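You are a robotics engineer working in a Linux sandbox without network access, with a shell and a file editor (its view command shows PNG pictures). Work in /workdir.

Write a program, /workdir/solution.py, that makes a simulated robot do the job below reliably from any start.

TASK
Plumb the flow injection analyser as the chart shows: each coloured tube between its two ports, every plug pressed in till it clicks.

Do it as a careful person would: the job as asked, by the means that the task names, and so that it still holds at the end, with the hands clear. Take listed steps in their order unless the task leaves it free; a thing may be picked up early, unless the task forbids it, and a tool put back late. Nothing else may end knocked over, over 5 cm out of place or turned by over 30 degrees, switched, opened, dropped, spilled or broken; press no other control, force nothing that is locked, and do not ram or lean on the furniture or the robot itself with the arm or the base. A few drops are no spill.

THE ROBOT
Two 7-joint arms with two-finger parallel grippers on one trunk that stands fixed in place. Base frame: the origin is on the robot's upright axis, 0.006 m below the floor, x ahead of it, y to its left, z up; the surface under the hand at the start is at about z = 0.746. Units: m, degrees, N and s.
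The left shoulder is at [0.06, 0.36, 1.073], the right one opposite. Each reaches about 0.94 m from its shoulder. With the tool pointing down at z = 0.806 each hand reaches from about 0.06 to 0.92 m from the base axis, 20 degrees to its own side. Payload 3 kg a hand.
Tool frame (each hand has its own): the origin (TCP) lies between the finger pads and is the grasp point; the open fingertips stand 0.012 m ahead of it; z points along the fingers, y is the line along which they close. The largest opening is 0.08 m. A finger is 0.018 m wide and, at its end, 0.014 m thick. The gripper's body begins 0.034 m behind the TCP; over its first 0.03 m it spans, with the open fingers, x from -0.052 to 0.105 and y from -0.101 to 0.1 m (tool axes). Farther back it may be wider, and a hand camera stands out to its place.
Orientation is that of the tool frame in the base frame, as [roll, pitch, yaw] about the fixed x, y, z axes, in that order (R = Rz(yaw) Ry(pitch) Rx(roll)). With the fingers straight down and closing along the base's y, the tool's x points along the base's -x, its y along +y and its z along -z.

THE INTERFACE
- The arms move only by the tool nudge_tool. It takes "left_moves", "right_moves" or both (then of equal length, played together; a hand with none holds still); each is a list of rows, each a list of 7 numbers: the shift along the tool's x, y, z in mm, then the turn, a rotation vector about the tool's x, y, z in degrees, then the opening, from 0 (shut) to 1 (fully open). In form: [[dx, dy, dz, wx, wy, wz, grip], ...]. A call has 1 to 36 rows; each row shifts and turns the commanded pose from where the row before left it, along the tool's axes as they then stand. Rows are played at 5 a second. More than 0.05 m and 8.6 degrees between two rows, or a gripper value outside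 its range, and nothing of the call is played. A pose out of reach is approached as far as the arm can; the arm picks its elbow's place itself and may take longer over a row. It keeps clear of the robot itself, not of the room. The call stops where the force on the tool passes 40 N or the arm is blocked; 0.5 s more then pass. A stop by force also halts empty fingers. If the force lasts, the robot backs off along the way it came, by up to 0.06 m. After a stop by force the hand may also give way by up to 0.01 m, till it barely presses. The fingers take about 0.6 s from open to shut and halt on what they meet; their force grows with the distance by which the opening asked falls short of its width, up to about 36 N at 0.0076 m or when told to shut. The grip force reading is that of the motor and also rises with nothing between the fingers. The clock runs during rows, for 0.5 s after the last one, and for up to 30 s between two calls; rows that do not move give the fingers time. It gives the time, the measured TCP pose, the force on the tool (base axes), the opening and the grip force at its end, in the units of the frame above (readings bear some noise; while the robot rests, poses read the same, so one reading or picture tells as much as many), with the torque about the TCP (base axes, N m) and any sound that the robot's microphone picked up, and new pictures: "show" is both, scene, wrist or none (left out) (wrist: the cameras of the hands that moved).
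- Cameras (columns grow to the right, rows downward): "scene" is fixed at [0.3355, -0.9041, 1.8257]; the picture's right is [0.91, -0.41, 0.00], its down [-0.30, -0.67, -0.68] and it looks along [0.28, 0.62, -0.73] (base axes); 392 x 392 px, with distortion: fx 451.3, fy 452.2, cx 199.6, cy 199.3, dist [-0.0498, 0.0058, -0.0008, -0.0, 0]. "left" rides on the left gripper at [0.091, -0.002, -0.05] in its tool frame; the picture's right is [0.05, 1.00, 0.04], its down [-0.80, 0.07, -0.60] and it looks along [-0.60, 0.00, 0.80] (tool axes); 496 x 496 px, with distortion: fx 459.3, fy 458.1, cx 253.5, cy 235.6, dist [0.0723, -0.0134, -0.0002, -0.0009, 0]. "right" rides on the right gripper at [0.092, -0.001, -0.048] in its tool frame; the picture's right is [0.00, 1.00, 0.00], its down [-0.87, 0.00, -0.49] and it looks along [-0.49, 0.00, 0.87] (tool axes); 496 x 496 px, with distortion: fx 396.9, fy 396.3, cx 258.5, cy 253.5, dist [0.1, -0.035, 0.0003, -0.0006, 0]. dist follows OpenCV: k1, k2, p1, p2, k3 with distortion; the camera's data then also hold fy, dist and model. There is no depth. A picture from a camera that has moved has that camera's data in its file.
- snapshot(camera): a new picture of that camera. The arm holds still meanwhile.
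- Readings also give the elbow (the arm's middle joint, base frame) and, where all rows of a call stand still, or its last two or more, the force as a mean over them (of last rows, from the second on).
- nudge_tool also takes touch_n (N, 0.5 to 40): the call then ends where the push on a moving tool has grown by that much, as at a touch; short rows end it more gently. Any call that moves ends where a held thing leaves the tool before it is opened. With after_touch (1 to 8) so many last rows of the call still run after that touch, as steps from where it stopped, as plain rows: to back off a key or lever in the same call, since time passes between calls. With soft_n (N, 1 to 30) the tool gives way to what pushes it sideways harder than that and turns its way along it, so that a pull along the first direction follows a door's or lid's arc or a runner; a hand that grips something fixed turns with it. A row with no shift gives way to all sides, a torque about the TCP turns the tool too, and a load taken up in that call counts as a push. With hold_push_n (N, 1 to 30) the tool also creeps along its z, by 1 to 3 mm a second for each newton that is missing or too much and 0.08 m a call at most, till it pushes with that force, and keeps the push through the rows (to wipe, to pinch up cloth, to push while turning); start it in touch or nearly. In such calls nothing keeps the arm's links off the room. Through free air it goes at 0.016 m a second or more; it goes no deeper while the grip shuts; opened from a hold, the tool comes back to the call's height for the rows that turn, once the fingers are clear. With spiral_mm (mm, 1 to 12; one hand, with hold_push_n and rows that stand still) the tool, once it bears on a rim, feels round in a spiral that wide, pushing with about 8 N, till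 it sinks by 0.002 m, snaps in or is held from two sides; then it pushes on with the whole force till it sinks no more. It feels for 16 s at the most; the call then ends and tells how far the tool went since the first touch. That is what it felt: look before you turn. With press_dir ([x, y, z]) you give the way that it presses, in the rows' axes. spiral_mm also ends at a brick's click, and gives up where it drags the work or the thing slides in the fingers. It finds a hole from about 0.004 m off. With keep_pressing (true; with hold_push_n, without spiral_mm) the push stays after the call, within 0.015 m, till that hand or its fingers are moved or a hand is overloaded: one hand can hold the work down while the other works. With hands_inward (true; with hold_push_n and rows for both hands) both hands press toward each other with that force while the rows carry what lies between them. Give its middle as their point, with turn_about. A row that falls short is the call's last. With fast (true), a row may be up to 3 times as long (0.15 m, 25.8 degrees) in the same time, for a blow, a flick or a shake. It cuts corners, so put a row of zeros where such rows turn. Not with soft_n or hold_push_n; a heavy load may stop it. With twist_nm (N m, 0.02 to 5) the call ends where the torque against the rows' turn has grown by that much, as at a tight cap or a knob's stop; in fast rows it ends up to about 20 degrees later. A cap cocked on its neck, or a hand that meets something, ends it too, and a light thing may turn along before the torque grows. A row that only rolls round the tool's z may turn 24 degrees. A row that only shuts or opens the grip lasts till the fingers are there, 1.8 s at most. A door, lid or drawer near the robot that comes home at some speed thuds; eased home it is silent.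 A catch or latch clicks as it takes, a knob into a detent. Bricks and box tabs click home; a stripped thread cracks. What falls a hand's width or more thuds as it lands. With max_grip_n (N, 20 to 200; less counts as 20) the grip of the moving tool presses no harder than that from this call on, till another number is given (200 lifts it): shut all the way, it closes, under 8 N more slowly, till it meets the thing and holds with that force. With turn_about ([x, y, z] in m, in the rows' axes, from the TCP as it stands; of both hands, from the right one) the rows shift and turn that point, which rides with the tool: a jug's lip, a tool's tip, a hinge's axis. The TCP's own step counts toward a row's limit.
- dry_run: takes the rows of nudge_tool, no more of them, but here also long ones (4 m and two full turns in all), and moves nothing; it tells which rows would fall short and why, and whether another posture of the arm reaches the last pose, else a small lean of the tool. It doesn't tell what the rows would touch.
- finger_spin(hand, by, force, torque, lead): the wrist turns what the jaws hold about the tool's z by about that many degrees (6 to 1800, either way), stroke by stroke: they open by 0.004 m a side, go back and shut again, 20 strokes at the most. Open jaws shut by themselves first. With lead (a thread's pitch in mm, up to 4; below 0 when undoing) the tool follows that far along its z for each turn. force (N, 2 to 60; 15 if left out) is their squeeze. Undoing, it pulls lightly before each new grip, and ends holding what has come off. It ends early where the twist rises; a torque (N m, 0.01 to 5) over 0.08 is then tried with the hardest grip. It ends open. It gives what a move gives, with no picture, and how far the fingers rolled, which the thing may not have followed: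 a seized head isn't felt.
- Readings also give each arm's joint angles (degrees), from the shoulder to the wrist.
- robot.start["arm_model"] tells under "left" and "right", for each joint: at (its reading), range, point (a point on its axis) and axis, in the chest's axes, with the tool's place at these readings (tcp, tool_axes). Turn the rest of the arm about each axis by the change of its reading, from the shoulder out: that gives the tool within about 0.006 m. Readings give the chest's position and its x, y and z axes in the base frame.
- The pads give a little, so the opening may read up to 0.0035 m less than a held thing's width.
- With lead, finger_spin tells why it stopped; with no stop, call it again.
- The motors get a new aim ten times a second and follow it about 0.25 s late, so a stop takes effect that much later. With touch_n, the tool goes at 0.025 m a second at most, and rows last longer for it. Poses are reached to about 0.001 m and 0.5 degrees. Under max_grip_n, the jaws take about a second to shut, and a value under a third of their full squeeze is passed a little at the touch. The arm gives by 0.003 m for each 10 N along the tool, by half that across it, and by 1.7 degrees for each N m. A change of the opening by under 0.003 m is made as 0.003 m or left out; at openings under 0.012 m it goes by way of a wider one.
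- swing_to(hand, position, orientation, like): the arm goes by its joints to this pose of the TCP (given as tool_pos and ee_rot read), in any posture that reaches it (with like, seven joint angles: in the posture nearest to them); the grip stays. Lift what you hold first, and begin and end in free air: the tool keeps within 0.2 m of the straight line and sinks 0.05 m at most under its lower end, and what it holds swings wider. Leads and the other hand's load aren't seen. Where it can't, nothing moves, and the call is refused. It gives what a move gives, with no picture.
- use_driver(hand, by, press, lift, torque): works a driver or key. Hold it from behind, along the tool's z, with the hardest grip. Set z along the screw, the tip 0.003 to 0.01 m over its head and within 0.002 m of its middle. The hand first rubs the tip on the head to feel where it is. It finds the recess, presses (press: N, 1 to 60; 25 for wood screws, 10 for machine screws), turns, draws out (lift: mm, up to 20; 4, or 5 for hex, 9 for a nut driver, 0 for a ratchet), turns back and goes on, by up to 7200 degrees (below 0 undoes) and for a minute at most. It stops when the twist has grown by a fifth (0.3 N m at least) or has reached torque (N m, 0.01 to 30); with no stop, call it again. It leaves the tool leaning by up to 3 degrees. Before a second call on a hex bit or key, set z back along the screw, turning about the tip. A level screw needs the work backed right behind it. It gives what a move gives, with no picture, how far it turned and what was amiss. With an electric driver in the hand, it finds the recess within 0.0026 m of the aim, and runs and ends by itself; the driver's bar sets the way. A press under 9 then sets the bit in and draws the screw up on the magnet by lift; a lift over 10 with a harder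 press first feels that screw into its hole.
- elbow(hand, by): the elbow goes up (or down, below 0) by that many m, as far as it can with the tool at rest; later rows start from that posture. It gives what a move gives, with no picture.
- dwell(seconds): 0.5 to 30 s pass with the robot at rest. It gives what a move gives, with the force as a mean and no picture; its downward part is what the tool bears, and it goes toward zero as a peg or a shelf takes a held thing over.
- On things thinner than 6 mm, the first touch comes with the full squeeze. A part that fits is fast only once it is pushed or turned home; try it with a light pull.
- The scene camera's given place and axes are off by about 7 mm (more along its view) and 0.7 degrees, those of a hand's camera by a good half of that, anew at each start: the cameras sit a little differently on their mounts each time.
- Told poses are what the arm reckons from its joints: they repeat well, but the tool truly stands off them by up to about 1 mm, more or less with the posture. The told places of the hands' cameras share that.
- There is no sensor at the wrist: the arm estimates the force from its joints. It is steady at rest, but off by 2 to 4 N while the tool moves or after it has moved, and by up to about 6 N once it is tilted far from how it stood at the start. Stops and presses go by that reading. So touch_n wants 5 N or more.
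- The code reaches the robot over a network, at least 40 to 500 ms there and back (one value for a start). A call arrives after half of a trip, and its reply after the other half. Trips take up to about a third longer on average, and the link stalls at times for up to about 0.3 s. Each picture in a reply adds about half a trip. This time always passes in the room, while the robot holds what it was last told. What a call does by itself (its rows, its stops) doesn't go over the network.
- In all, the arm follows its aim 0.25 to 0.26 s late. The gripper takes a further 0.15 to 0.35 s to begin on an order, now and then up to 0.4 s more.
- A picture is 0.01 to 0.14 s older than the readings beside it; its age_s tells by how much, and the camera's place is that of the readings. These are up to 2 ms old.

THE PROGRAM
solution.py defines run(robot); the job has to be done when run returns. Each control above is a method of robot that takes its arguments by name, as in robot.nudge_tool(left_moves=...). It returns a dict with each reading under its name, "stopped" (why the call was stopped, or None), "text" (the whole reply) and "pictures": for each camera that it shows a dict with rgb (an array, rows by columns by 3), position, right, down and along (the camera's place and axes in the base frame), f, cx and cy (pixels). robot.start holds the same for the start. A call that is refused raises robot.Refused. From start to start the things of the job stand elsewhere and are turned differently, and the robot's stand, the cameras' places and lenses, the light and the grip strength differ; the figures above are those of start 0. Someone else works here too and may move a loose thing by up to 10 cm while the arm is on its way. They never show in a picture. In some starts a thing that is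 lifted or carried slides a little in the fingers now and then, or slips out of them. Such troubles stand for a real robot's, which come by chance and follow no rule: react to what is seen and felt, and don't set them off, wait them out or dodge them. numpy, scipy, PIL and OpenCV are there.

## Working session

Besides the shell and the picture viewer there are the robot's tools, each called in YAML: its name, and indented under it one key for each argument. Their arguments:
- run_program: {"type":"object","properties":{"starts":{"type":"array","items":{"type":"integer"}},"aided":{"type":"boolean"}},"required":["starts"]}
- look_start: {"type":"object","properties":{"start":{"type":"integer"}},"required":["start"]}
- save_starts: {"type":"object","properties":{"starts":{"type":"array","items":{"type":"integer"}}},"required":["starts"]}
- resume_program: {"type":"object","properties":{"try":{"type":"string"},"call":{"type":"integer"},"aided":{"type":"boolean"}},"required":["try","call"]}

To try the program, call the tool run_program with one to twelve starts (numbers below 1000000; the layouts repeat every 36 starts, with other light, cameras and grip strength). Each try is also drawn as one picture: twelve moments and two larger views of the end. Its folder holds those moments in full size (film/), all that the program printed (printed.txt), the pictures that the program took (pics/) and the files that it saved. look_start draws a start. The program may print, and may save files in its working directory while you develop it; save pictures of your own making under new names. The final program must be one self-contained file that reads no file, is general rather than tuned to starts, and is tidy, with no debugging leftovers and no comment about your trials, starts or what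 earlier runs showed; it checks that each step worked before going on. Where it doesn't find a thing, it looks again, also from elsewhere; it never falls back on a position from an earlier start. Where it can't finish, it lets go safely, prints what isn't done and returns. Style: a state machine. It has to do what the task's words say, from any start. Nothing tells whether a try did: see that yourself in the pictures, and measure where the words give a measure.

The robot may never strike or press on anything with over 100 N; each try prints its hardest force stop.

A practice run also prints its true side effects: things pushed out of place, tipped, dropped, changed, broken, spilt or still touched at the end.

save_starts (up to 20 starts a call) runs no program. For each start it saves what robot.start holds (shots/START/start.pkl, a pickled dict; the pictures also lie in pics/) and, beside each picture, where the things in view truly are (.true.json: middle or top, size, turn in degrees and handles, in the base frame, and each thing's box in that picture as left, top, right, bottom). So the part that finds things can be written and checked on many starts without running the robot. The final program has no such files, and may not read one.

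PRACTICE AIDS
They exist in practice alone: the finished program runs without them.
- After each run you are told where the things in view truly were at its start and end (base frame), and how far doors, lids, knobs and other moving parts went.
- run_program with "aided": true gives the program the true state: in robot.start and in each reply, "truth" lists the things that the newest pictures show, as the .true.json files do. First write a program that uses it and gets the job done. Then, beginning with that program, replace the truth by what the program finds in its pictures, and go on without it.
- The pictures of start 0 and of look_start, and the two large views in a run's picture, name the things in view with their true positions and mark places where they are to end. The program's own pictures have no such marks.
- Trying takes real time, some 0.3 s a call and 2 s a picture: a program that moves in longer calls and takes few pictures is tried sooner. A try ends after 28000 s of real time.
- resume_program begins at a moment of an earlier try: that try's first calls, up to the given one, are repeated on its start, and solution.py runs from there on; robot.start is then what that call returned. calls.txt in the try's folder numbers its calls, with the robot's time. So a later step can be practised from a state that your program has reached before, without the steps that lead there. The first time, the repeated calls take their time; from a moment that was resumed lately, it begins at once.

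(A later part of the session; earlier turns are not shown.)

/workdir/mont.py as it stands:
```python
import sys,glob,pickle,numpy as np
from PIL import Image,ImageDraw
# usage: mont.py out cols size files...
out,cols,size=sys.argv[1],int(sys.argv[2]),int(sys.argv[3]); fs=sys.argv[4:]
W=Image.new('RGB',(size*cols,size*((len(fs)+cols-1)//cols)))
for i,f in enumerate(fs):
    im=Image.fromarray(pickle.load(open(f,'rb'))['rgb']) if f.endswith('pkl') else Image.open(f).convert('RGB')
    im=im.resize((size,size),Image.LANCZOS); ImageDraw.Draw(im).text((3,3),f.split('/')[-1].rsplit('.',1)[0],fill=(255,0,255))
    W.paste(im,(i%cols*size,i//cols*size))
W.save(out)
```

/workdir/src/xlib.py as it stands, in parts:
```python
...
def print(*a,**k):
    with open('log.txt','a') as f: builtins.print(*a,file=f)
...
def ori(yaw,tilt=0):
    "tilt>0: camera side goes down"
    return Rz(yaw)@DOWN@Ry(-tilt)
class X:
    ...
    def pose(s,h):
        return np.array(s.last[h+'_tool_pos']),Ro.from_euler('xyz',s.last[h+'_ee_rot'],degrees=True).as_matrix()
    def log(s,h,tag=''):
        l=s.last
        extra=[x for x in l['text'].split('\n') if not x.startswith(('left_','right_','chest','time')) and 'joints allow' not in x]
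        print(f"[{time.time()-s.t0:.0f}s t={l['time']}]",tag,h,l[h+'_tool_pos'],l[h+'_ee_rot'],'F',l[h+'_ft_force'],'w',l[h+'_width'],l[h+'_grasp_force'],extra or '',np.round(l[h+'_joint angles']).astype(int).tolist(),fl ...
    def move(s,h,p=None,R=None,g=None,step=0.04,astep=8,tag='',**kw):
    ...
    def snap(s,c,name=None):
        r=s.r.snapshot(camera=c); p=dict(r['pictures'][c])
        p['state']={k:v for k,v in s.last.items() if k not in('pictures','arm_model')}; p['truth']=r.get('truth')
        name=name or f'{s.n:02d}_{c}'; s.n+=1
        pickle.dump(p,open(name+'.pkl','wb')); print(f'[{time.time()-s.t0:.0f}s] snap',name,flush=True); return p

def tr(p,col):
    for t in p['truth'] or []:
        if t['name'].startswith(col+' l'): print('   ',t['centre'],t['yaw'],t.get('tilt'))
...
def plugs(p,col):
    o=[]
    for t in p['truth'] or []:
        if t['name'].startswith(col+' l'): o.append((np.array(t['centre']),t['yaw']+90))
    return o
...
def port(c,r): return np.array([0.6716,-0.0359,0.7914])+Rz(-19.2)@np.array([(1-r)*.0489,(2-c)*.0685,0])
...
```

View /workdir/v/a.png

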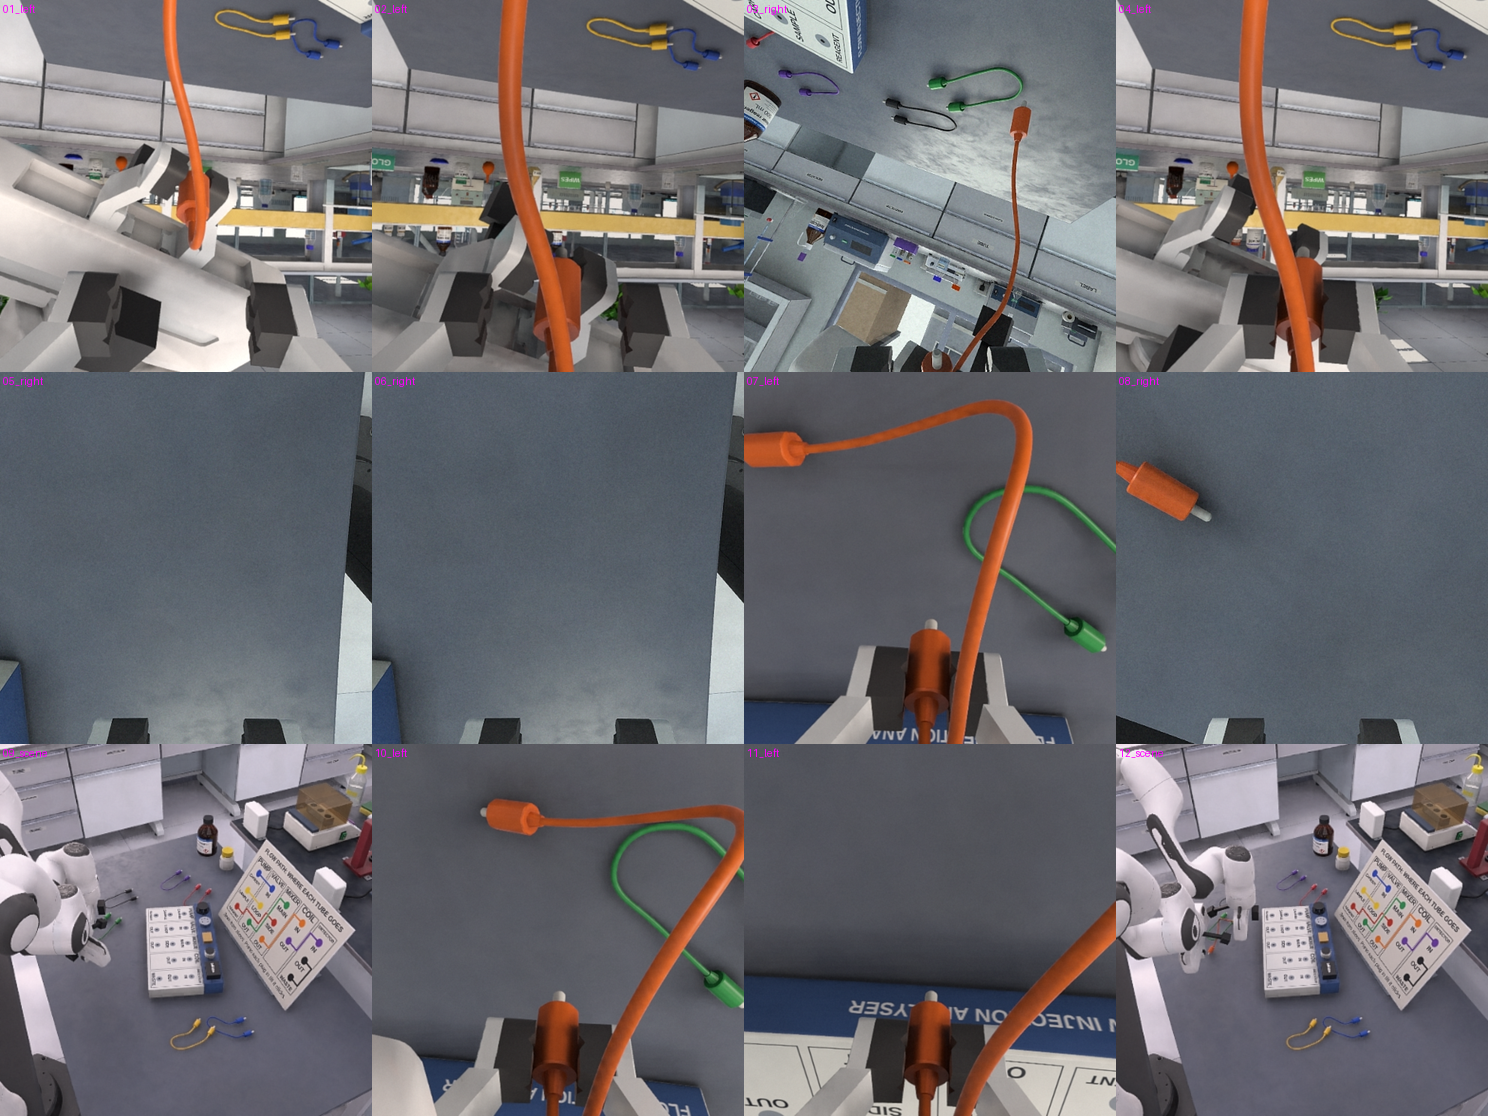

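```bash
cd /workdir; sed -n 17,26p runs/008_start0/calls.txt; cat > src/e6.py <<'E'
def run(robot):
    x=X(robot); x.g['left']=0
    T=port(2,2);R=ori(-20,0)
    x.move('left',[.5,0.03,.86],R,step=0.02)
    x.move('left',T+[0,0,.06],R,step=0.02)
    x.move('left',T+[0,0,.036],R,step=0.008);p=x.snap('left');tr(p,'orange');print(T)
    c=max(plugs(p,'orange'),key=lambda t:t[0][2])[0]
    off=c-x.pose('left')[0];off[2]=0
    for dy in [5,3,2,1,0]:
        Q=T-off+[0,dy/1000,0]
        x.move('left',Q+[0,0,.035],R,step=0.004,tag=f'--- dy {dy}')
        x.move('left',Q+[0,0,.018],R,step=0.001,touch_n=6);tr(x.snap('left'),'orange')
        if x.pose('left')[0][2]<T[2]+.027: break
        x.move('left',Q+[0,0,.036],R,step=0.004)
    for f in [8,14,20,26]:
        x.last=robot.nudge_tool(left_moves=[[0,0,0,0,0,0,0]]*4,hold_push_n=f);x.log('left',f'push {f}')
        if 'click' in x.last['text']: print({k:v for k,v in x.last.items() if k not in('truth','text') and not k.startswith(('left_','right_'))})
    tr(x.snap('left'),'orange')
    for i in range(9):
        x.last=robot.nudge_tool(left_moves=[[0,0,-1.5,0,0,0,0]]*2);x.log('left',f'pull {i}')
    tr(x.snap('left'),'orange')
    for d in [(3,0),(0,-4)]:
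        Q=T-off+[d[0]/1000,d[1]/1000,0]
        x.move('left',Q+[0,0,.04],R,step=0.004)
        x.move('left',Q+[0,0,.034],R,step=0.004,tag=f'--- spiral {d}')
        x.last=robot.nudge_tool(left_moves=[[0,0,0,0,0,0,0]]*4,hold_push_n=26,spiral_mm=5);x.log('left');tr(x.snap('left'),'orange')
        x.move('left',x.pose('left')[0]+[0,0,.025],step=0.002);tr(x.snap('left'),'orange')
E
cat src/xlib.py src/e6.py > solution.py
```

```text
17 24.5 s nudge_tool
18 25.7 s nudge_tool
19 27.8 s nudge_tool
20 27.9 s snapshot
21 29.3 s nudge_tool
22 29.4 s snapshot
23 29.5 s snapshot
24 33.7 s nudge_tool
25 33.7 s snapshot
26 34.5 s nudge_tool
```

resume_program:
  try: "runs/008_start0"
  call: 23
  aided: true

```text
start 0: the program ran to its end; ended at 98 s after 51 calls; force stops 0; side effects: fi orange b is still touched; picture: runs/009_start0/film.png
truly, at the start (base frame, m): blue tube middle [0.691, -0.354, 0.749]; blue luer plug middle [0.749, -0.358, 0.753], turned -92.0 degrees; blue luer plug middle [0.747, -0.406, 0.753], turned -92.0 degrees; yellow tube middle [0.58, -0.353, 0.749]; yellow luer plug middle [0.63, -0.316, 0.753], turned -57.0 degrees; yellow luer plug middle [0.656, -0.356, 0.753], turned -57.0 degrees; red tube middle [0.84, 0.169, 0.749]; red luer plug middle [0.885, 0.226, 0.753], turned -59.0 degrees; red luer plug middle [0.911, 0.185, 0.753], turned -59.0 degrees; green tube middle [0.481, 0.158, 0.749]; green luer plug middle [0.525, 0.216, 0.753], turned -57.0 degrees; green luer plug middle [0.551, 0.175, 0.753], turned -57.0 degrees; orange tube middle [0.488, -0.363, 0.749]; orange luer plug middle [0.559, -0.379, 0.753], turned -123.0 degrees; orange luer plug middle [0.533, -0.42, 0.753], turned -123.0 degrees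; purple tube middle [0.797, 0.292, 0.749]
truly, at the end (base frame, m): blue tube middle [0.691, -0.354, 0.749]; blue luer plug middle [0.749, -0.358, 0.753], turned -92.0 degrees; blue luer plug middle [0.747, -0.406, 0.753], turned -92.0 degrees; yellow tube middle [0.58, -0.353, 0.749]; yellow luer plug middle [0.63, -0.316, 0.753], turned -57.0 degrees; yellow luer plug middle [0.656, -0.356, 0.753], turned -57.0 degrees; red tube middle [0.84, 0.169, 0.749]; red luer plug middle [0.885, 0.226, 0.753], turned -59.0 degrees; red luer plug middle [0.911, 0.185, 0.753], turned -59.0 degrees; green tube middle [0.481, 0.158, 0.749]; orange tube middle [0.565, 0.017, 0.833]; orange luer plug middle [0.49, 0.038, 0.757], turned -56.0 degrees; orange luer plug middle [0.627, -0.021, 0.828], turned -143.0 degrees; purple tube middle [0.797, 0.292, 0.749]; purple luer plug middle [0.853, 0.337, 0.753], turned -71.0 degrees; purple luer plug middle [0.869, 0.292, 0.753], turned -71.0 degrees
```

```bash
cd /workdir; d=$(ls -d runs/* | tail -1); sed 's/the commanded pose now.*got//; s/the force on the tool changed by as much as was asked/TOUCH/' $d/log.txt | cut -c1-420; python3 mont.py v/a.png 4 372 $(ls $d/*.pkl | tail -8)
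```

```text
[4s t=31.1]  left [0.499, 0.0298, 0.8595] [179.9, -0.1, 160.0] F [-0.9, 1.8, -1.2] w 0.0126 36.0  [41, 20, -4, 128, 2, 33, 16]
[9s t=33.1]  left [0.6261, -0.02, 0.852] [-180.0, 0.0, 160.1] F [-0.7, 0.6, 1.8] w 0.0126 36.5  [38, 39, -5, 96, 4, 46, 11]
[13s t=34.4]  left [0.6251, -0.0196, 0.8279] [-180.0, 0.1, 160.1] F [0.4, 0.6, 1.0] w 0.0126 36.0  [38, 41, -5, 96, 4, 43, 11]
[14s] snap 00_left
    [0.489, 0.04, 0.757] -54.0 54
    [0.625, -0.02, 0.817] -140.0 1
[ 0.62542    -0.01981842  0.7914    ]
[16s t=35.5] --- dy 5 left [0.6253, -0.0155, 0.8264] [180.0, 0.0, 160.0] F [-0.1, 0.9, 1.0] w 0.0126 35.7  [38, 41, -5, 96, 4, 43, 11]
[22s t=38.6]  left [0.6254, -0.0139, 0.8195] [180.0, 0.0, 160.0] F [-0.1, 1.7, -0.1] w 0.0126 36.6 ["stopped in row 13 (left hand): TOUCH; "] [38, 42, -4, 96, 4, 42, 11]
[23s] snap 01_left
    [0.489, 0.042, 0.756] -60.0 60
    [0.626, -0.014, 0.809] -140.0 1
[26s t=39.7]  left [0.626, -0.0141, 0.8272] [180.0, 0.0, 160.0] F [0.7, 0.8, -1.4] w 0.0126 36.6  [38, 41, -4, 96, 4, 43, 11]
[27s t=40.5] --- dy 3 left [0.625, -0.0167, 0.8262] [180.0, 0.0, 160.0] F [1.8, 1.1, -1.5] w 0.0126 36.1  [38, 41, -4, 96, 4, 43, 11]
[33s t=43.1]  left [0.625, -0.0166, 0.8193] [180.0, 0.0, 160.0] F [0.5, 0.9, 0.3] w 0.0126 36.1 ["stopped in row 10 (left hand): TOUCH; "] [38, 42, -4, 96, 4, 42, 11]
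[34s] snap 02_left
    [0.49, 0.042, 0.756] -60.0 60
    [0.625, -0.017, 0.809] -140.0 1
[36s t=44.3]  left [0.6253, -0.0166, 0.8276] [180.0, 0.0, 160.0] F [0.8, -1.0, 1.7] w 0.0126 35.3  [38, 41, -4, 96, 4, 43, 11]
[38s t=45.3] --- dy 2 left [0.626, -0.0178, 0.8264] [180.0, 0.0, 160.1] F [-0.6, 0.2, 2.0] w 0.0126 36.6  [38, 41, -4, 96, 4, 43, 11]
[44s t=48.3]  left [0.6258, -0.0178, 0.8194] [-180.0, 0.0, 159.5] F [-1.1, 1.1, 1.0] w 0.0126 35.6 ["stopped in row 12 (left hand): TOUCH; "] [38, 42, -4, 96, 4, 43, 11]
[44s] snap 03_left
    [0.49, 0.041, 0.756] -60.0 60
    [0.626, -0.018, 0.809] -141.0 1
[47s t=49.6]  left [0.6259, -0.0175, 0.8273] [-180.0, 0.0, 160.0] F [-0.2, 1.0, 0.0] w 0.0126 36.0  [38, 41, -4, 96, 4, 43, 11]
[48s t=50.4] --- dy 1 left [0.6253, -0.0184, 0.826] [-180.0, 0.0, 160.0] F [0.1, 1.6, -0.3] w 0.0126 36.2  [38, 41, -4, 96, 4, 43, 11]
[54s t=53.1]  left [0.6257, -0.0186, 0.8193] [-180.0, 0.0, 160.0] F [-0.2, 0.3, 0.9] w 0.0126 36.0 ["stopped in row 11 (left hand): TOUCH; "] [38, 42, -4, 96, 4, 43, 11]
[55s] snap 04_left
    [0.49, 0.041, 0.756] -60.0 60
    [0.626, -0.019, 0.809] -140.0 1
[57s t=54.4]  left [0.6248, -0.0182, 0.8278] [-180.0, 0.0, 160.0] F [0.2, 0.5, 0.3] w 0.0126 36.2  [38, 41, -4, 96, 4, 43, 11]
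[59s t=55.2] --- dy 0 left [0.6255, -0.0194, 0.8257] [-180.0, -0.1, 160.0] F [-0.8, 1.1, 0.1] w 0.0126 35.3  [38, 41, -4, 96, 4, 43, 12]
[64s t=58.0]  left [0.6254, -0.0197, 0.8188] [-180.0, 0.0, 160.0] F [0.1, 0.2, 1.3] w 0.0126 36.2 ["stopped in row 11 (left hand): TOUCH; "] [38, 42, -4, 95, 4, 43, 12]
[65s] snap 05_left
    [0.49, 0.041, 0.756] -60.0 60
    [0.626, -0.02, 0.808] -140.0 1
[67s t=59.3]  left [0.626, -0.0188, 0.8276] [-180.0, 0.0, 160.0] F [-1.2, -0.2, 0.3] w 0.0126 36.2  [38, 41, -4, 96, 4, 44, 12]
[71s t=60.7] push 8 left [0.6259, -0.0194, 0.8189] [-180.0, 0.0, 160.0] F [-4.1, 2.2, 8.2] w 0.0126 35.8  [37, 42, -4, 95, 4, 43, 12]
[74s t=62.0] push 14 left [0.6261, -0.0204, 0.8166] [-179.9, 0.1, 160.0] F [-2.8, -0.3, 9.5] w 0.0126 35.6  [37, 42, -4, 95, 4, 42, 11]
[77s t=63.4] push 20 left [0.6268, -0.021, 0.8143] [-179.9, 0.3, 160.0] F [-4.6, 0.5, 18.2] w 0.0126 36.2  [37, 43, -4, 95, 4, 42, 12]
[80s t=64.8] push 26 left [0.6278, -0.0212, 0.8131] [-179.9, 0.6, 160.0] F [-6.0, 2.6, 24.7] w 0.0126 35.8  [37, 43, -4, 95, 4, 42, 12]
[81s] snap 06_left
    [0.49, 0.04, 0.756] -59.0 60
    [0.627, -0.021, 0.804] -142.0 7
[83s t=65.9] pull 0 left [0.6278, -0.0211, 0.8131] [-179.7, 0.8, 160.0] F [-3.6, 0.6, 19.5] w 0.0126 36.5  [37, 43, -4, 95, 4, 41, 11]
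[84s t=66.9] pull 1 left [0.6278, -0.0211, 0.813] [-179.7, 0.8, 160.0] F [-0.9, -1.2, 13.3] w 0.0126 36.0  [37, 43, -4, 95, 4, 41, 11]
[85s t=67.8] pull 2 left [0.6278, -0.0211, 0.813] [-179.7, 0.8, 160.0] F [1.4, -3.0, 7.5] w 0.0126 36.2  [37, 43, -4, 95, 4, 41, 11]
[87s t=68.8] pull 3 left [0.6274, -0.0208, 0.8131] [-179.7, 0.7, 160.0] F [3.4, -4.1, 2.1] w 0.0126 36.1  [37, 43, -4, 95, 4, 41, 11]
[89s t=69.8] pull 4 left [0.6272, -0.0208, 0.813] [-179.7, 0.5, 160.0] F [3.2, -4.4, 0.0] w 0.0126 36.5  [37, 43, -4, 95, 4, 42, 11]
[91s t=70.8] pull 5 left [0.6263, -0.0202, 0.8133] [-179.7, 0.4, 160.0] F [3.5, -4.2, -0.3] w 0.0126 36.3  [37, 43, -4, 96, 4, 42, 11]
[94s t=71.7] pull 6 left [0.6254, -0.02, 0.8135] [-179.8, 0.1, 160.0] F [3.8, -4.2, -5.5] w 0.0126 35.9  [37, 42, -4, 96, 4, 42, 11]
[96s t=72.7] pull 7 left [0.6254, -0.0188, 0.8224] [-179.9, 0.1, 160.0] F [-0.7, 1.0, -0.4] w 0.0126 36.4  [37, 42, -4, 96, 4, 43, 12]
[98s t=73.7] pull 8 left [0.6257, -0.019, 0.826] [-179.9, 0.1, 160.0] F [-1.5, 0.6, 0.0] w 0.0126 36.3  [37, 41, -4, 96, 4, 43, 12]
[99s] snap 07_left
    [0.49, 0.041, 0.756] -60.0 60
    [0.626, -0.019, 0.816] -143.0 1
[101s t=74.8]  left [0.629, -0.0193, 0.8317] [-179.9, 0.0, 160.0] F [-1.2, 0.3, -0.5] w 0.0126 36.3  [37, 41, -4, 95, 4, 44, 11]
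[103s t=75.7] --- spiral (3, 0) left [0.628, -0.019, 0.8249] [-179.9, 0.1, 160.0] F [-0.9, 0.2, 0.3] w 0.0126 35.6  [37, 42, -4, 95, 4, 43, 11]
[117s t=82.2]  left [0.6253, -0.0203, 0.8093] [-179.9, 0.0, 160.1] F [-1.4, 1.4, 1.8] w 0.0126 36.0 ['the left tool went since the first touch: [-0.0028, -0.0011, -0.0091]', 'heard: snap', 'stopped in row 4 (left hand): it sank and bears again, or is held from two sides; the commanded pose is now the measured one'] [37, 43, -3, 95, 4, 42, 12]
[119s] snap 08_left
    [0.49, 0.042, 0.756] -61.0 60
    [0.625, -0.02, 0.8] -143.0 0
[125s t=85.6]  left [0.6257, -0.0203, 0.8337] [-179.9, 0.0, 160.1] F [-0.3, -0.3, 0.0] w 0.0126 35.8 ['heard: pop'] [37, 40, -4, 96, 4, 44, 12]
[126s] snap 09_left
    [0.49, 0.04, 0.756] -61.0 60
    [0.626, -0.021, 0.825] -143.0 1
[128s t=86.5]  left [0.6256, -0.023, 0.8312] [-179.9, 0.0, 160.1] F [-0.5, 0.5, -0.3] w 0.0126 36.4  [37, 41, -4, 95, 4, 44, 12]
[130s t=87.5] --- spiral (0, -4) left [0.6253, -0.0237, 0.8261] [-179.8, 0.0, 160.1] F [0.1, 0.4, 0.3] w 0.0126 36.4  [37, 42, -3, 95, 4, 44, 12]
[146s t=94.6]  left [0.6274, -0.0211, 0.8126] [-179.9, 0.2, 159.9] F [-0.7, -0.1, 0.6] w 0.0126 35.7 ['the left tool went since the first touch: [0.0019, 0.0026, -0.0056]', 'stopped in row 4 (left hand): it sank and bears again, or is held from two sides; the commanded pose is now the measured one'] [37, 43, -3, 95, 3, 42, 12]
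[147s] snap 10_left
    [0.49, 0.041, 0.756] -61.0 60
    [0.627, -0.021, 0.804] -143.0 6
[154s t=97.9]  left [0.6273, -0.0211, 0.8367] [-179.9, 0.2, 159.8] F [1.4, 0.3, -0.5] w 0.0126 36.2  [37, 40, -3, 95, 3, 44, 12]
[155s] snap 11_left
    [0.49, 0.038, 0.757] -56.0 58
    [0.627, -0.021, 0.828] -143.0 6
```

```bash
cd /workdir; ls; ls src runs; cat src/a_base.py
```

```text
mont.py
pics
runs
shots
solution.py
src
start0
t_kin.py
t_panel.py
tab.py
v
vl.py
runs:
002_start1
004_start0
005_start0
006_start0
007_start0
007_start1
007_start15
007_start16
007_start2
007_start20
007_start22
007_start3
007_start5
007_start6
007_start7
007_start9
008_start0
009_start0

src:
a_base.py
b_panel.py
e1.py
e2.py
e3.py
e4.py
e5.py
e6.py
e_kin.py
xlib.py
"""Plumbs the flow injection analyser as its chart shows.

The plugs lie flat and the ports face up, so the two hands work together. The
helper takes a plug by its front and offers it; the fitter takes it from behind,
in line with its fingers, and presses it home. A state machine (class Job) picks
each step from what the hands hold and from what is seated, so that a slip or a
miss only leads back to an earlier state.

Lengths are in metres and angles in degrees.
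"""
import itertools
from collections import namedtuple

import cv2
import numpy as np
from scipy import ndimage
from scipy.optimize import least_squares, linear_sum_assignment
from scipy.spatial import cKDTree
from scipy.spatial.transform import Rotation

# ---------------------------------------------------------------- geometry

EX, EY, UP = np.eye(3)
HANDS = ("left", "right")


def unit(v):
    v = np.asarray(v, float)
    return v / np.maximum(np.linalg.norm(v, axis=-1, keepdims=True), 1e-12)


def norm(v):
    return np.linalg.norm(v, axis=-1)


def turn(axis, degrees):
    return Rotation.from_rotvec(unit(axis) * np.radians(degrees)).as_matrix()


def heading(degrees):
    return np.array([np.cos(np.radians(degrees)), np.sin(np.radians(degrees)), 0.0])


def bearing(v):
    return float(np.degrees(np.arctan2(v[1], v[0])))


def wrap(degrees):
    return (degrees + 180.0) % 360.0 - 180.0


def angle_between(a, b):
    return float(np.degrees(np.arccos(np.clip(unit(a) @ unit(b), -1.0, 1.0))))


def frame(z, x):
    """Axes with this z, and with x as near to the given one as can be."""
    z = unit(z)
    x = unit(x - z * (x @ z))
    return np.column_stack([x, np.cross(z, x), z])


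def fingers_down(yaw, tilt=0.0):
    """Tool axes whose camera faces along `yaw`; `tilt` swings the fingers that way."""
    return turn(UP, yaw) @ np.diag([-1.0, 1.0, -1.0]) @ turn(EY, -tilt)


class Pose(namedtuple("Pose", "p R")):
    """A place p with axes R (as columns)."""

    def out(self, points):
        return np.asarray(points) @ self.R.T + self.p

    def into(self, points):
        return (np.asarray(points) - self.p) @ self.R

    def shifted(self, by):
        return Pose(self.p + by, self.R)

    def backed(self, by):
        return Pose(self.p - self.R[:, 2] * by, self.R)

    def at_height(self, z):
        return Pose(np.array([self.p[0], self.p[1], z]), self.R)

    def turn_to(self, other):
        return Rotation.from_matrix(self.R.T @ other.R).as_rotvec(degrees=True)

    def toward(self, other, part):
        spin = Rotation.from_rotvec(self.turn_to(other) * part, degrees=True)
        return Pose(self.p + (other.p - self.p) * part, self.R @ spin.as_matrix())


# ---------------------------------------------------------------- cameras


class View:
    """A picture with its camera model; `fix` corrects the camera's mount."""

    def __init__(self, picture, hand, fix):
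        self.rgb = np.ascontiguousarray(picture["rgb"])
        self.hand = hand
        self.focal = np.array([picture["f"], picture.get("fy", picture["f"])], float)
        self.middle = np.array([picture["cx"], picture["cy"]], float)
        self.dist = np.array(picture.get("dist", np.zeros(5)), float)
        axes = np.column_stack([picture["right"], picture["down"], picture["along"]])
        self.told = Pose(np.array(picture["position"], float), Rotation.from_matrix(axes).as_matrix())
        self.correct(fix)

    def correct(self, fix):
        self.eye = Pose(self.told.out(fix[:3]), self.told.R @ Rotation.from_rotvec(fix[3:]).as_matrix())

    def project(self, points):
        local = self.eye.into(points)
        depth = np.maximum(local[..., 2], 1e-4)
        x, y = local[..., 0] / depth, local[..., 1] / depth
        k1, k2, p1, p2 = self.dist[:4]
        r2 = np.minimum(x * x + y * y, 1.5)
        gain = 1.0 + k1 * r2 + k2 * r2 * r2
        xc, yc = np.clip(x, -1.0, 1.0), np.clip(y, -1.0, 1.0)
        u = x * gain + 2 * p1 * xc * yc + p2 * (r2 + 2 * xc * xc)
        v = y * gain + p1 * (r2 + 2 * yc * yc) + 2 * p2 * xc * yc
        return np.stack([u, v], -1) * self.focal + self.middle

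    def shows(self, points, margin=2.0):
        uv = self.project(points)
        size = np.array(self.rgb.shape[1::-1])
        return np.all((uv > margin) & (uv < size - 1 - margin), -1)

    def rays(self, pixels):
        flat = ((np.asarray(pixels, float) - self.middle) / self.focal).reshape(-1, 1, 2)
        flat = cv2.undistortPoints(flat, np.eye(3), self.dist).reshape(-1, 2)
        return unit(np.column_stack([flat, np.ones(len(flat))]) @ self.eye.R.T)

    def onto(self, pixels, z):
        """Where these pixels' rays meet the level plane at height z."""
        rays = self.rays(pixels)
        return self.eye.p + rays * ((z - self.eye.p[2]) / np.minimum(rays[:, 2:], -1e-3))

    def sample(self, points, image=None):
        """The image's values at a 2-D array of points in space."""
        uv = np.clip(self.project(points), -10, 2000).astype(np.float32)
        image = self.rgb.astype(np.float32) if image is None else image
        return cv2.remap(image, uv[..., 0], uv[..., 1], cv2.INTER_LINEAR, borderMode=cv2.BORDER_REPLICATE)


def level_grid(x_range, y_range, z, step):
    x, y = np.meshgrid(np.arange(*x_range, step), np.arange(*y_range, step), indexing="ij")
    return np.stack([x, y, np.full_like(x, z)], -1)


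def peaks(score, floor, size):
    return np.argwhere((score == ndimage.maximum_filter(score, size)) & (score > floor))
```

```bash
cd /workdir; cat src/b_panel.py; cat src/e_kin.py; cat src/xlib.py
```

```text
# ---------------------------------------------------------------- the analyser

# Ports as (column, row): PUMP is column 0, and row 0 is at the back.
PORTS = [(c, r) for c in range(5) for r in range(3) if (c, r) != (3, 2)]
PORT_PITCH = np.array([0.048, 0.0675])
RING_RADIUS, BORE_RADIUS = 0.0082, 0.0023
PANEL_HEIGHT = 0.045


class Panel:
    """The analyser's top. Its frame sits on the middle port, x to the back, y to PUMP."""

    def __init__(self, values):
        self.values = np.array(values, float)
        self.yaw = float(values[3])
        self.pose = Pose(self.values[:3], turn(UP, self.yaw))
        self.pitch = self.values[4:6]
        self.z = float(values[2])

    def port(self, port):
        return self.pose.out([(1 - port[1]) * self.pitch[0], (2 - port[0]) * self.pitch[1], 0.0])


def ring_match(view, grid, step):
    """How much each point of a level grid looks like the middle of a port."""
    half = int(round(0.0112 / step))
    radius = np.hypot(*np.mgrid[-half:half + 1, -half:half + 1]) * step
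    ring = 0.25 * np.tanh((radius - RING_RADIUS) / 0.0009) + 0.2 * np.tanh((radius - BORE_RADIUS) / 0.0009)
    grey = np.pad(view.sample(grid).mean(-1), half, mode="edge")
    return cv2.matchTemplate(grey, ring.astype(np.float32), cv2.TM_CCOEFF_NORMED)


def find_panel(views, z):
    """Fits the pattern of ports to the rings in these views; None if it isn't there."""
    grid = level_grid((0.35, 0.95), (-0.45, 0.5), z, 0.001)
    rings = []
    for view in views:
        score = ring_match(view, grid, 0.001) * view.shows(grid, 8)
        rings += [grid[i, j] for i, j in peaks(score, 0.68, 15)]
    if len(rings) < 10:
        return None
    tree = cKDTree(rings)
    cells = np.array([[1 - r, 2 - c, 0] for c, r in PORTS]) * [*PORT_PITCH, 0]
    best, best_score = None, 0.0
    for a, b in itertools.permutations(rings, 2):
        yaw = bearing(b - a) - 90.0
        scale = norm(b - a) / (2 * PORT_PITCH[1])
        if abs(scale - 1) > 0.12 or abs(wrap(yaw)) > 80:
            continue
        turned = cells @ turn(UP, yaw).T * scale
        origins = a - turned
        miss = tree.query(origins[:, None] + turned)[0]
        scores = np.clip(1 - (miss / 0.012) ** 2, 0, 1).sum(1)
        if scores.max() > best_score:
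            best_score = scores.max()
            best = Panel([*origins[scores.argmax()], wrap(yaw), *PORT_PITCH * scale])
    return best if best_score > 12.0 else None


def sight_port(view, place, reach=0.012, floor=0.75):
    """The middle of the ring that shows near this place, or None."""
    step = 0.0004
    if not view.shows(place + 0.011 * np.array([EX, -EX, EY, -EY])).all():
        return None
    span = (-reach - 0.012, reach + 0.012)
    grid = place + level_grid(span, span, 0.0, step)
    score = ring_match(view, grid, step)
    i, j = np.unravel_index(np.argmax(score * (norm(grid - place) < reach)), score.shape)
    if score[i, j] < floor or score[i, j] < score[i - 1:i + 2, j - 1:j + 2].max(initial=2.0 * (i * j == 0)):
        return None
    shift = [(a - c) / (2 * min(a - 2 * b + c, -1e-9)) for a, b, c in (score[i - 1:i + 2, j], score[i, j - 1:j + 2])]
    return grid[i, j] + step * np.array([*shift, 0.0])


def calibrate(views, panel):
    """Solves for the panel and both cameras' mounts together from all sighted ports.

    Gives the panel, the mounts' corrections and the mean miss in pixels.
    """
    sightings = []
    for view in views:
        seen = {port: sight_port(view, panel.port(port), 0.018) for port in PORTS}
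        seen = {port: view.project(place) for port, place in seen.items() if place is not None}
        if seen:
            sightings.append((view, list(seen), np.array(list(seen.values()))))
    spread = np.tile([0.003, 0.003, 0.008, 0.006, 0.006, 0.006], 2)

    def unpack(x):
        return Panel(x[:6]), dict(zip(HANDS, (x[6:18] * spread).reshape(2, 6)))

    def misses(x):
        guess, fixes = unpack(x)
        out = []
        for (view, ports, pixels), slack in zip(sightings, x[18:].reshape(-1, 3)):
            view.correct(fixes[view.hand])
            places = np.array([guess.port(port) for port in ports]) + slack * 0.0003
            out.append((view.project(places) - pixels).ravel())
        return np.concatenate(out)

    start = np.concatenate([panel.values, np.zeros(12 + 3 * len(sightings))])
    x = least_squares(lambda x: np.concatenate([misses(x) / 0.15, x[6:]]), start,
                      loss="soft_l1", f_scale=2.5, x_scale="jac", max_nfev=40).x
    return (*unpack(x), float(np.abs(misses(x)).mean()))


# ---------------------------------------------------------------- arms


class Chain:
    """One arm's kinematics, to foresee which poses it reaches with ease."""

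    def __init__(self, model, chest):
        self.home = np.radians(model["at"])
        self.low, self.high = np.radians(model["range"]).T
        self.points = chest.out(model["point"])
        self.axes = unit(np.array(model["axis"]) @ chest.R.T)
        self.cross = np.array([np.cross(np.eye(3), axis) for axis in self.axes])
        self.tool = Pose(chest.out(model["tcp"]), chest.R @ np.array(model["tool_axes"]).T)

    def forward(self, joints):
        """The tool's pose, and a point and the direction of each joint's axis."""
        by = (joints - self.home)[:, None, None]
        turns = np.eye(3) + np.sin(by) * self.cross + (1 - np.cos(by)) * self.cross @ self.cross
        R, shift = np.eye(3), np.zeros(3)
        points, axes = np.empty((7, 3)), np.empty((7, 3))
        for i in range(7):
            points[i], axes[i] = R @ self.points[i] + shift, R @ self.axes[i]
            R = R @ turns[i]
            shift = points[i] - R @ self.points[i]
        return Pose(R @ self.tool.p + shift, R @ self.tool.R), points, axes

    def solve(self, pose, joints, rounds=25):
        """Joints for this pose, starting from the given ones; None if out of reach."""
        for done in range(rounds):
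            tool, points, axes = self.forward(joints)
            spin = pose.R @ tool.R.T
            miss = np.concatenate([pose.p - tool.p, 0.15 * (spin - spin.T)[[2, 0, 1], [1, 2, 0]]])
            if done > 2 and norm(miss) < 0.001:
                return joints if np.trace(spin) > 2 else None
            J = np.vstack([np.cross(axes, tool.p - points).T, 0.3 * axes.T])
            inverse = J.T @ np.linalg.inv(J @ J.T + 1e-4 * np.eye(6))
            ease = 0.5 * (np.clip(joints, self.low + 0.25, self.high - 0.25) - joints)
            ease[2] += 0.2 * (np.radians(12) - joints[2])
            step = inverse @ miss + (ease - inverse @ J @ ease) * (done < 4)
            joints = np.clip(joints + step / max(1.0, np.abs(step).max() / 0.4), self.low, self.high)
        return None

    def follow(self, path, joints):
        for pose in path:
            joints = self.solve(pose, joints)
            if joints is None:
                return None
        return joints

    def ease(self, joints):
        """Degrees left to the nearest joint limit; a stretched elbow counts as one."""
        room = np.degrees(np.minimum(joints - self.low, self.high - joints))
        return float(min(room.min(), np.degrees(joints[3]) - 32.0))


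def yaw_of(R, side):
    """The yaw that is left once the tool is swung upright, within the wrist's range."""
    axis = np.cross(R[:, 2], -UP)
    upright = turn(axis, angle_between(R[:, 2], -UP)) @ R
    middle = -side * 60.0
    return middle + wrap(bearing(-upright[:, 0]) - middle)


def pointing(z, yaw):
    return turn(np.cross(-UP, z), angle_between(z, -UP)) @ fingers_down(yaw)


import numpy as np, pickle, time, cv2, builtins
def print(*a,**k):
    with open('log.txt','a') as f: builtins.print(*a,file=f)
from scipy.spatial.transform import Rotation as Ro
def Rz(a): return Ro.from_euler('z',a,degrees=True).as_matrix()
def Ry(a): return Ro.from_euler('y',a,degrees=True).as_matrix()
def Rx(a): return Ro.from_euler('x',a,degrees=True).as_matrix()
DOWN=np.diag([-1.,1,-1])
def ori(yaw,tilt=0):
    "tilt>0: camera side goes down"
    return Rz(yaw)@DOWN@Ry(-tilt)
class X:
    def __init__(s,robot):
        s.r=robot; s.last=robot.start; s.g={h:min(1,robot.start[h+'_width']/0.08) for h in('left','right')}; s.n=0; s.t0=time.time()
    def pose(s,h):
        return np.array(s.last[h+'_tool_pos']),Ro.from_euler('xyz',s.last[h+'_ee_rot'],degrees=True).as_matrix()
    def log(s,h,tag=''):
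        l=s.last
        extra=[x for x in l['text'].split('\n') if not x.startswith(('left_','right_','chest','time')) and 'joints allow' not in x]
        print(f"[{time.time()-s.t0:.0f}s t={l['time']}]",tag,h,l[h+'_tool_pos'],l[h+'_ee_rot'],'F',l[h+'_ft_force'],'w',l[h+'_width'],l[h+'_grasp_force'],extra or '',np.round(l[h+'_joint angles']).astype(int).tolist(),flush=True)
    def move(s,h,p=None,R=None,g=None,step=0.04,astep=8,tag='',**kw):
        p0,R0=s.pose(h)
        p=p0 if p is None else np.array(p,float); R=R0 if R is None else R
        if g is not None: s.g[h]=g
        rv=Ro.from_matrix(R0.T@R).as_rotvec()
        n=int(max(1,np.ceil(np.linalg.norm(p-p0)/step),np.ceil(np.degrees(np.linalg.norm(rv))/astep)))
        rows=[]
        for i in range(n):
            Ri=R0@Ro.from_rotvec(rv*i/n).as_matrix()
            rows.append([*(Ri.T@(p-p0)/n*1000).tolist(),*np.degrees(rv/n).tolist(),float(s.g[h])])
        for i in range(0,n,36):
            s.last=s.r.nudge_tool(**{h+'_moves':rows[i:i+36]},**kw)
            if s.last['stopped']: break
        s.log(h,tag); return s.last
    def swing(s,h,p,R,like=None):
        kw={} if like is None else dict(like=list(like))
        try:
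            s.last=s.r.swing_to(hand=h,position=list(map(float,p)),orientation=Ro.from_matrix(R).as_euler('xyz',degrees=True).tolist(),**kw)
        except s.r.Refused as e: print('refused',e)
        s.log(h,'swing')
    def snap(s,c,name=None):
        r=s.r.snapshot(camera=c); p=dict(r['pictures'][c])
        p['state']={k:v for k,v in s.last.items() if k not in('pictures','arm_model')}; p['truth']=r.get('truth')
        name=name or f'{s.n:02d}_{c}'; s.n+=1
        pickle.dump(p,open(name+'.pkl','wb')); print(f'[{time.time()-s.t0:.0f}s] snap',name,flush=True); return p

def tr(p,col):
    for t in p['truth'] or []:
        if t['name'].startswith(col+' l'): print('   ',t['centre'],t['yaw'],t.get('tilt'))
def frame(z,x):
    z=np.array(z,float);z/=np.linalg.norm(z);x=np.array(x,float);x=x-z*(x@z);x/=np.linalg.norm(x);return np.c_[x,np.cross(z,x),z]

def plugs(p,col):
    o=[]
    for t in p['truth'] or []:
        if t['name'].startswith(col+' l'): o.append((np.array(t['centre']),t['yaw']+90))
    return o
def hd(a): return Rz(a)[:,0]
def port(c,r): return np.array([0.6716,-0.0359,0.7914])+Rz(-19.2)@np.array([(1-r)*.0489,(2-c)*.0685,0])
def both(x,tg,step=0.04,astep=8,**kw):
    n=1;D={}
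    for h,(p,R) in tg.items():
        p0,R0=x.pose(h);p=np.array(p,float);rv=Ro.from_matrix(R0.T@R).as_rotvec();D[h]=(p-p0,R0,rv)
        n=int(max(n,np.ceil(np.linalg.norm(p-p0)/step),np.ceil(np.degrees(np.linalg.norm(rv))/astep)))
    x.last=x.r.nudge_tool(**{h+'_moves':[[*((R0@Ro.from_rotvec(rv*i/n).as_matrix()).T@d/n*1000).tolist(),*np.degrees(rv/n).tolist(),float(x.g[h])] for i in range(n)] for h,(d,R0,rv) in D.items()},**kw)
    for h in tg: x.log(h)
```

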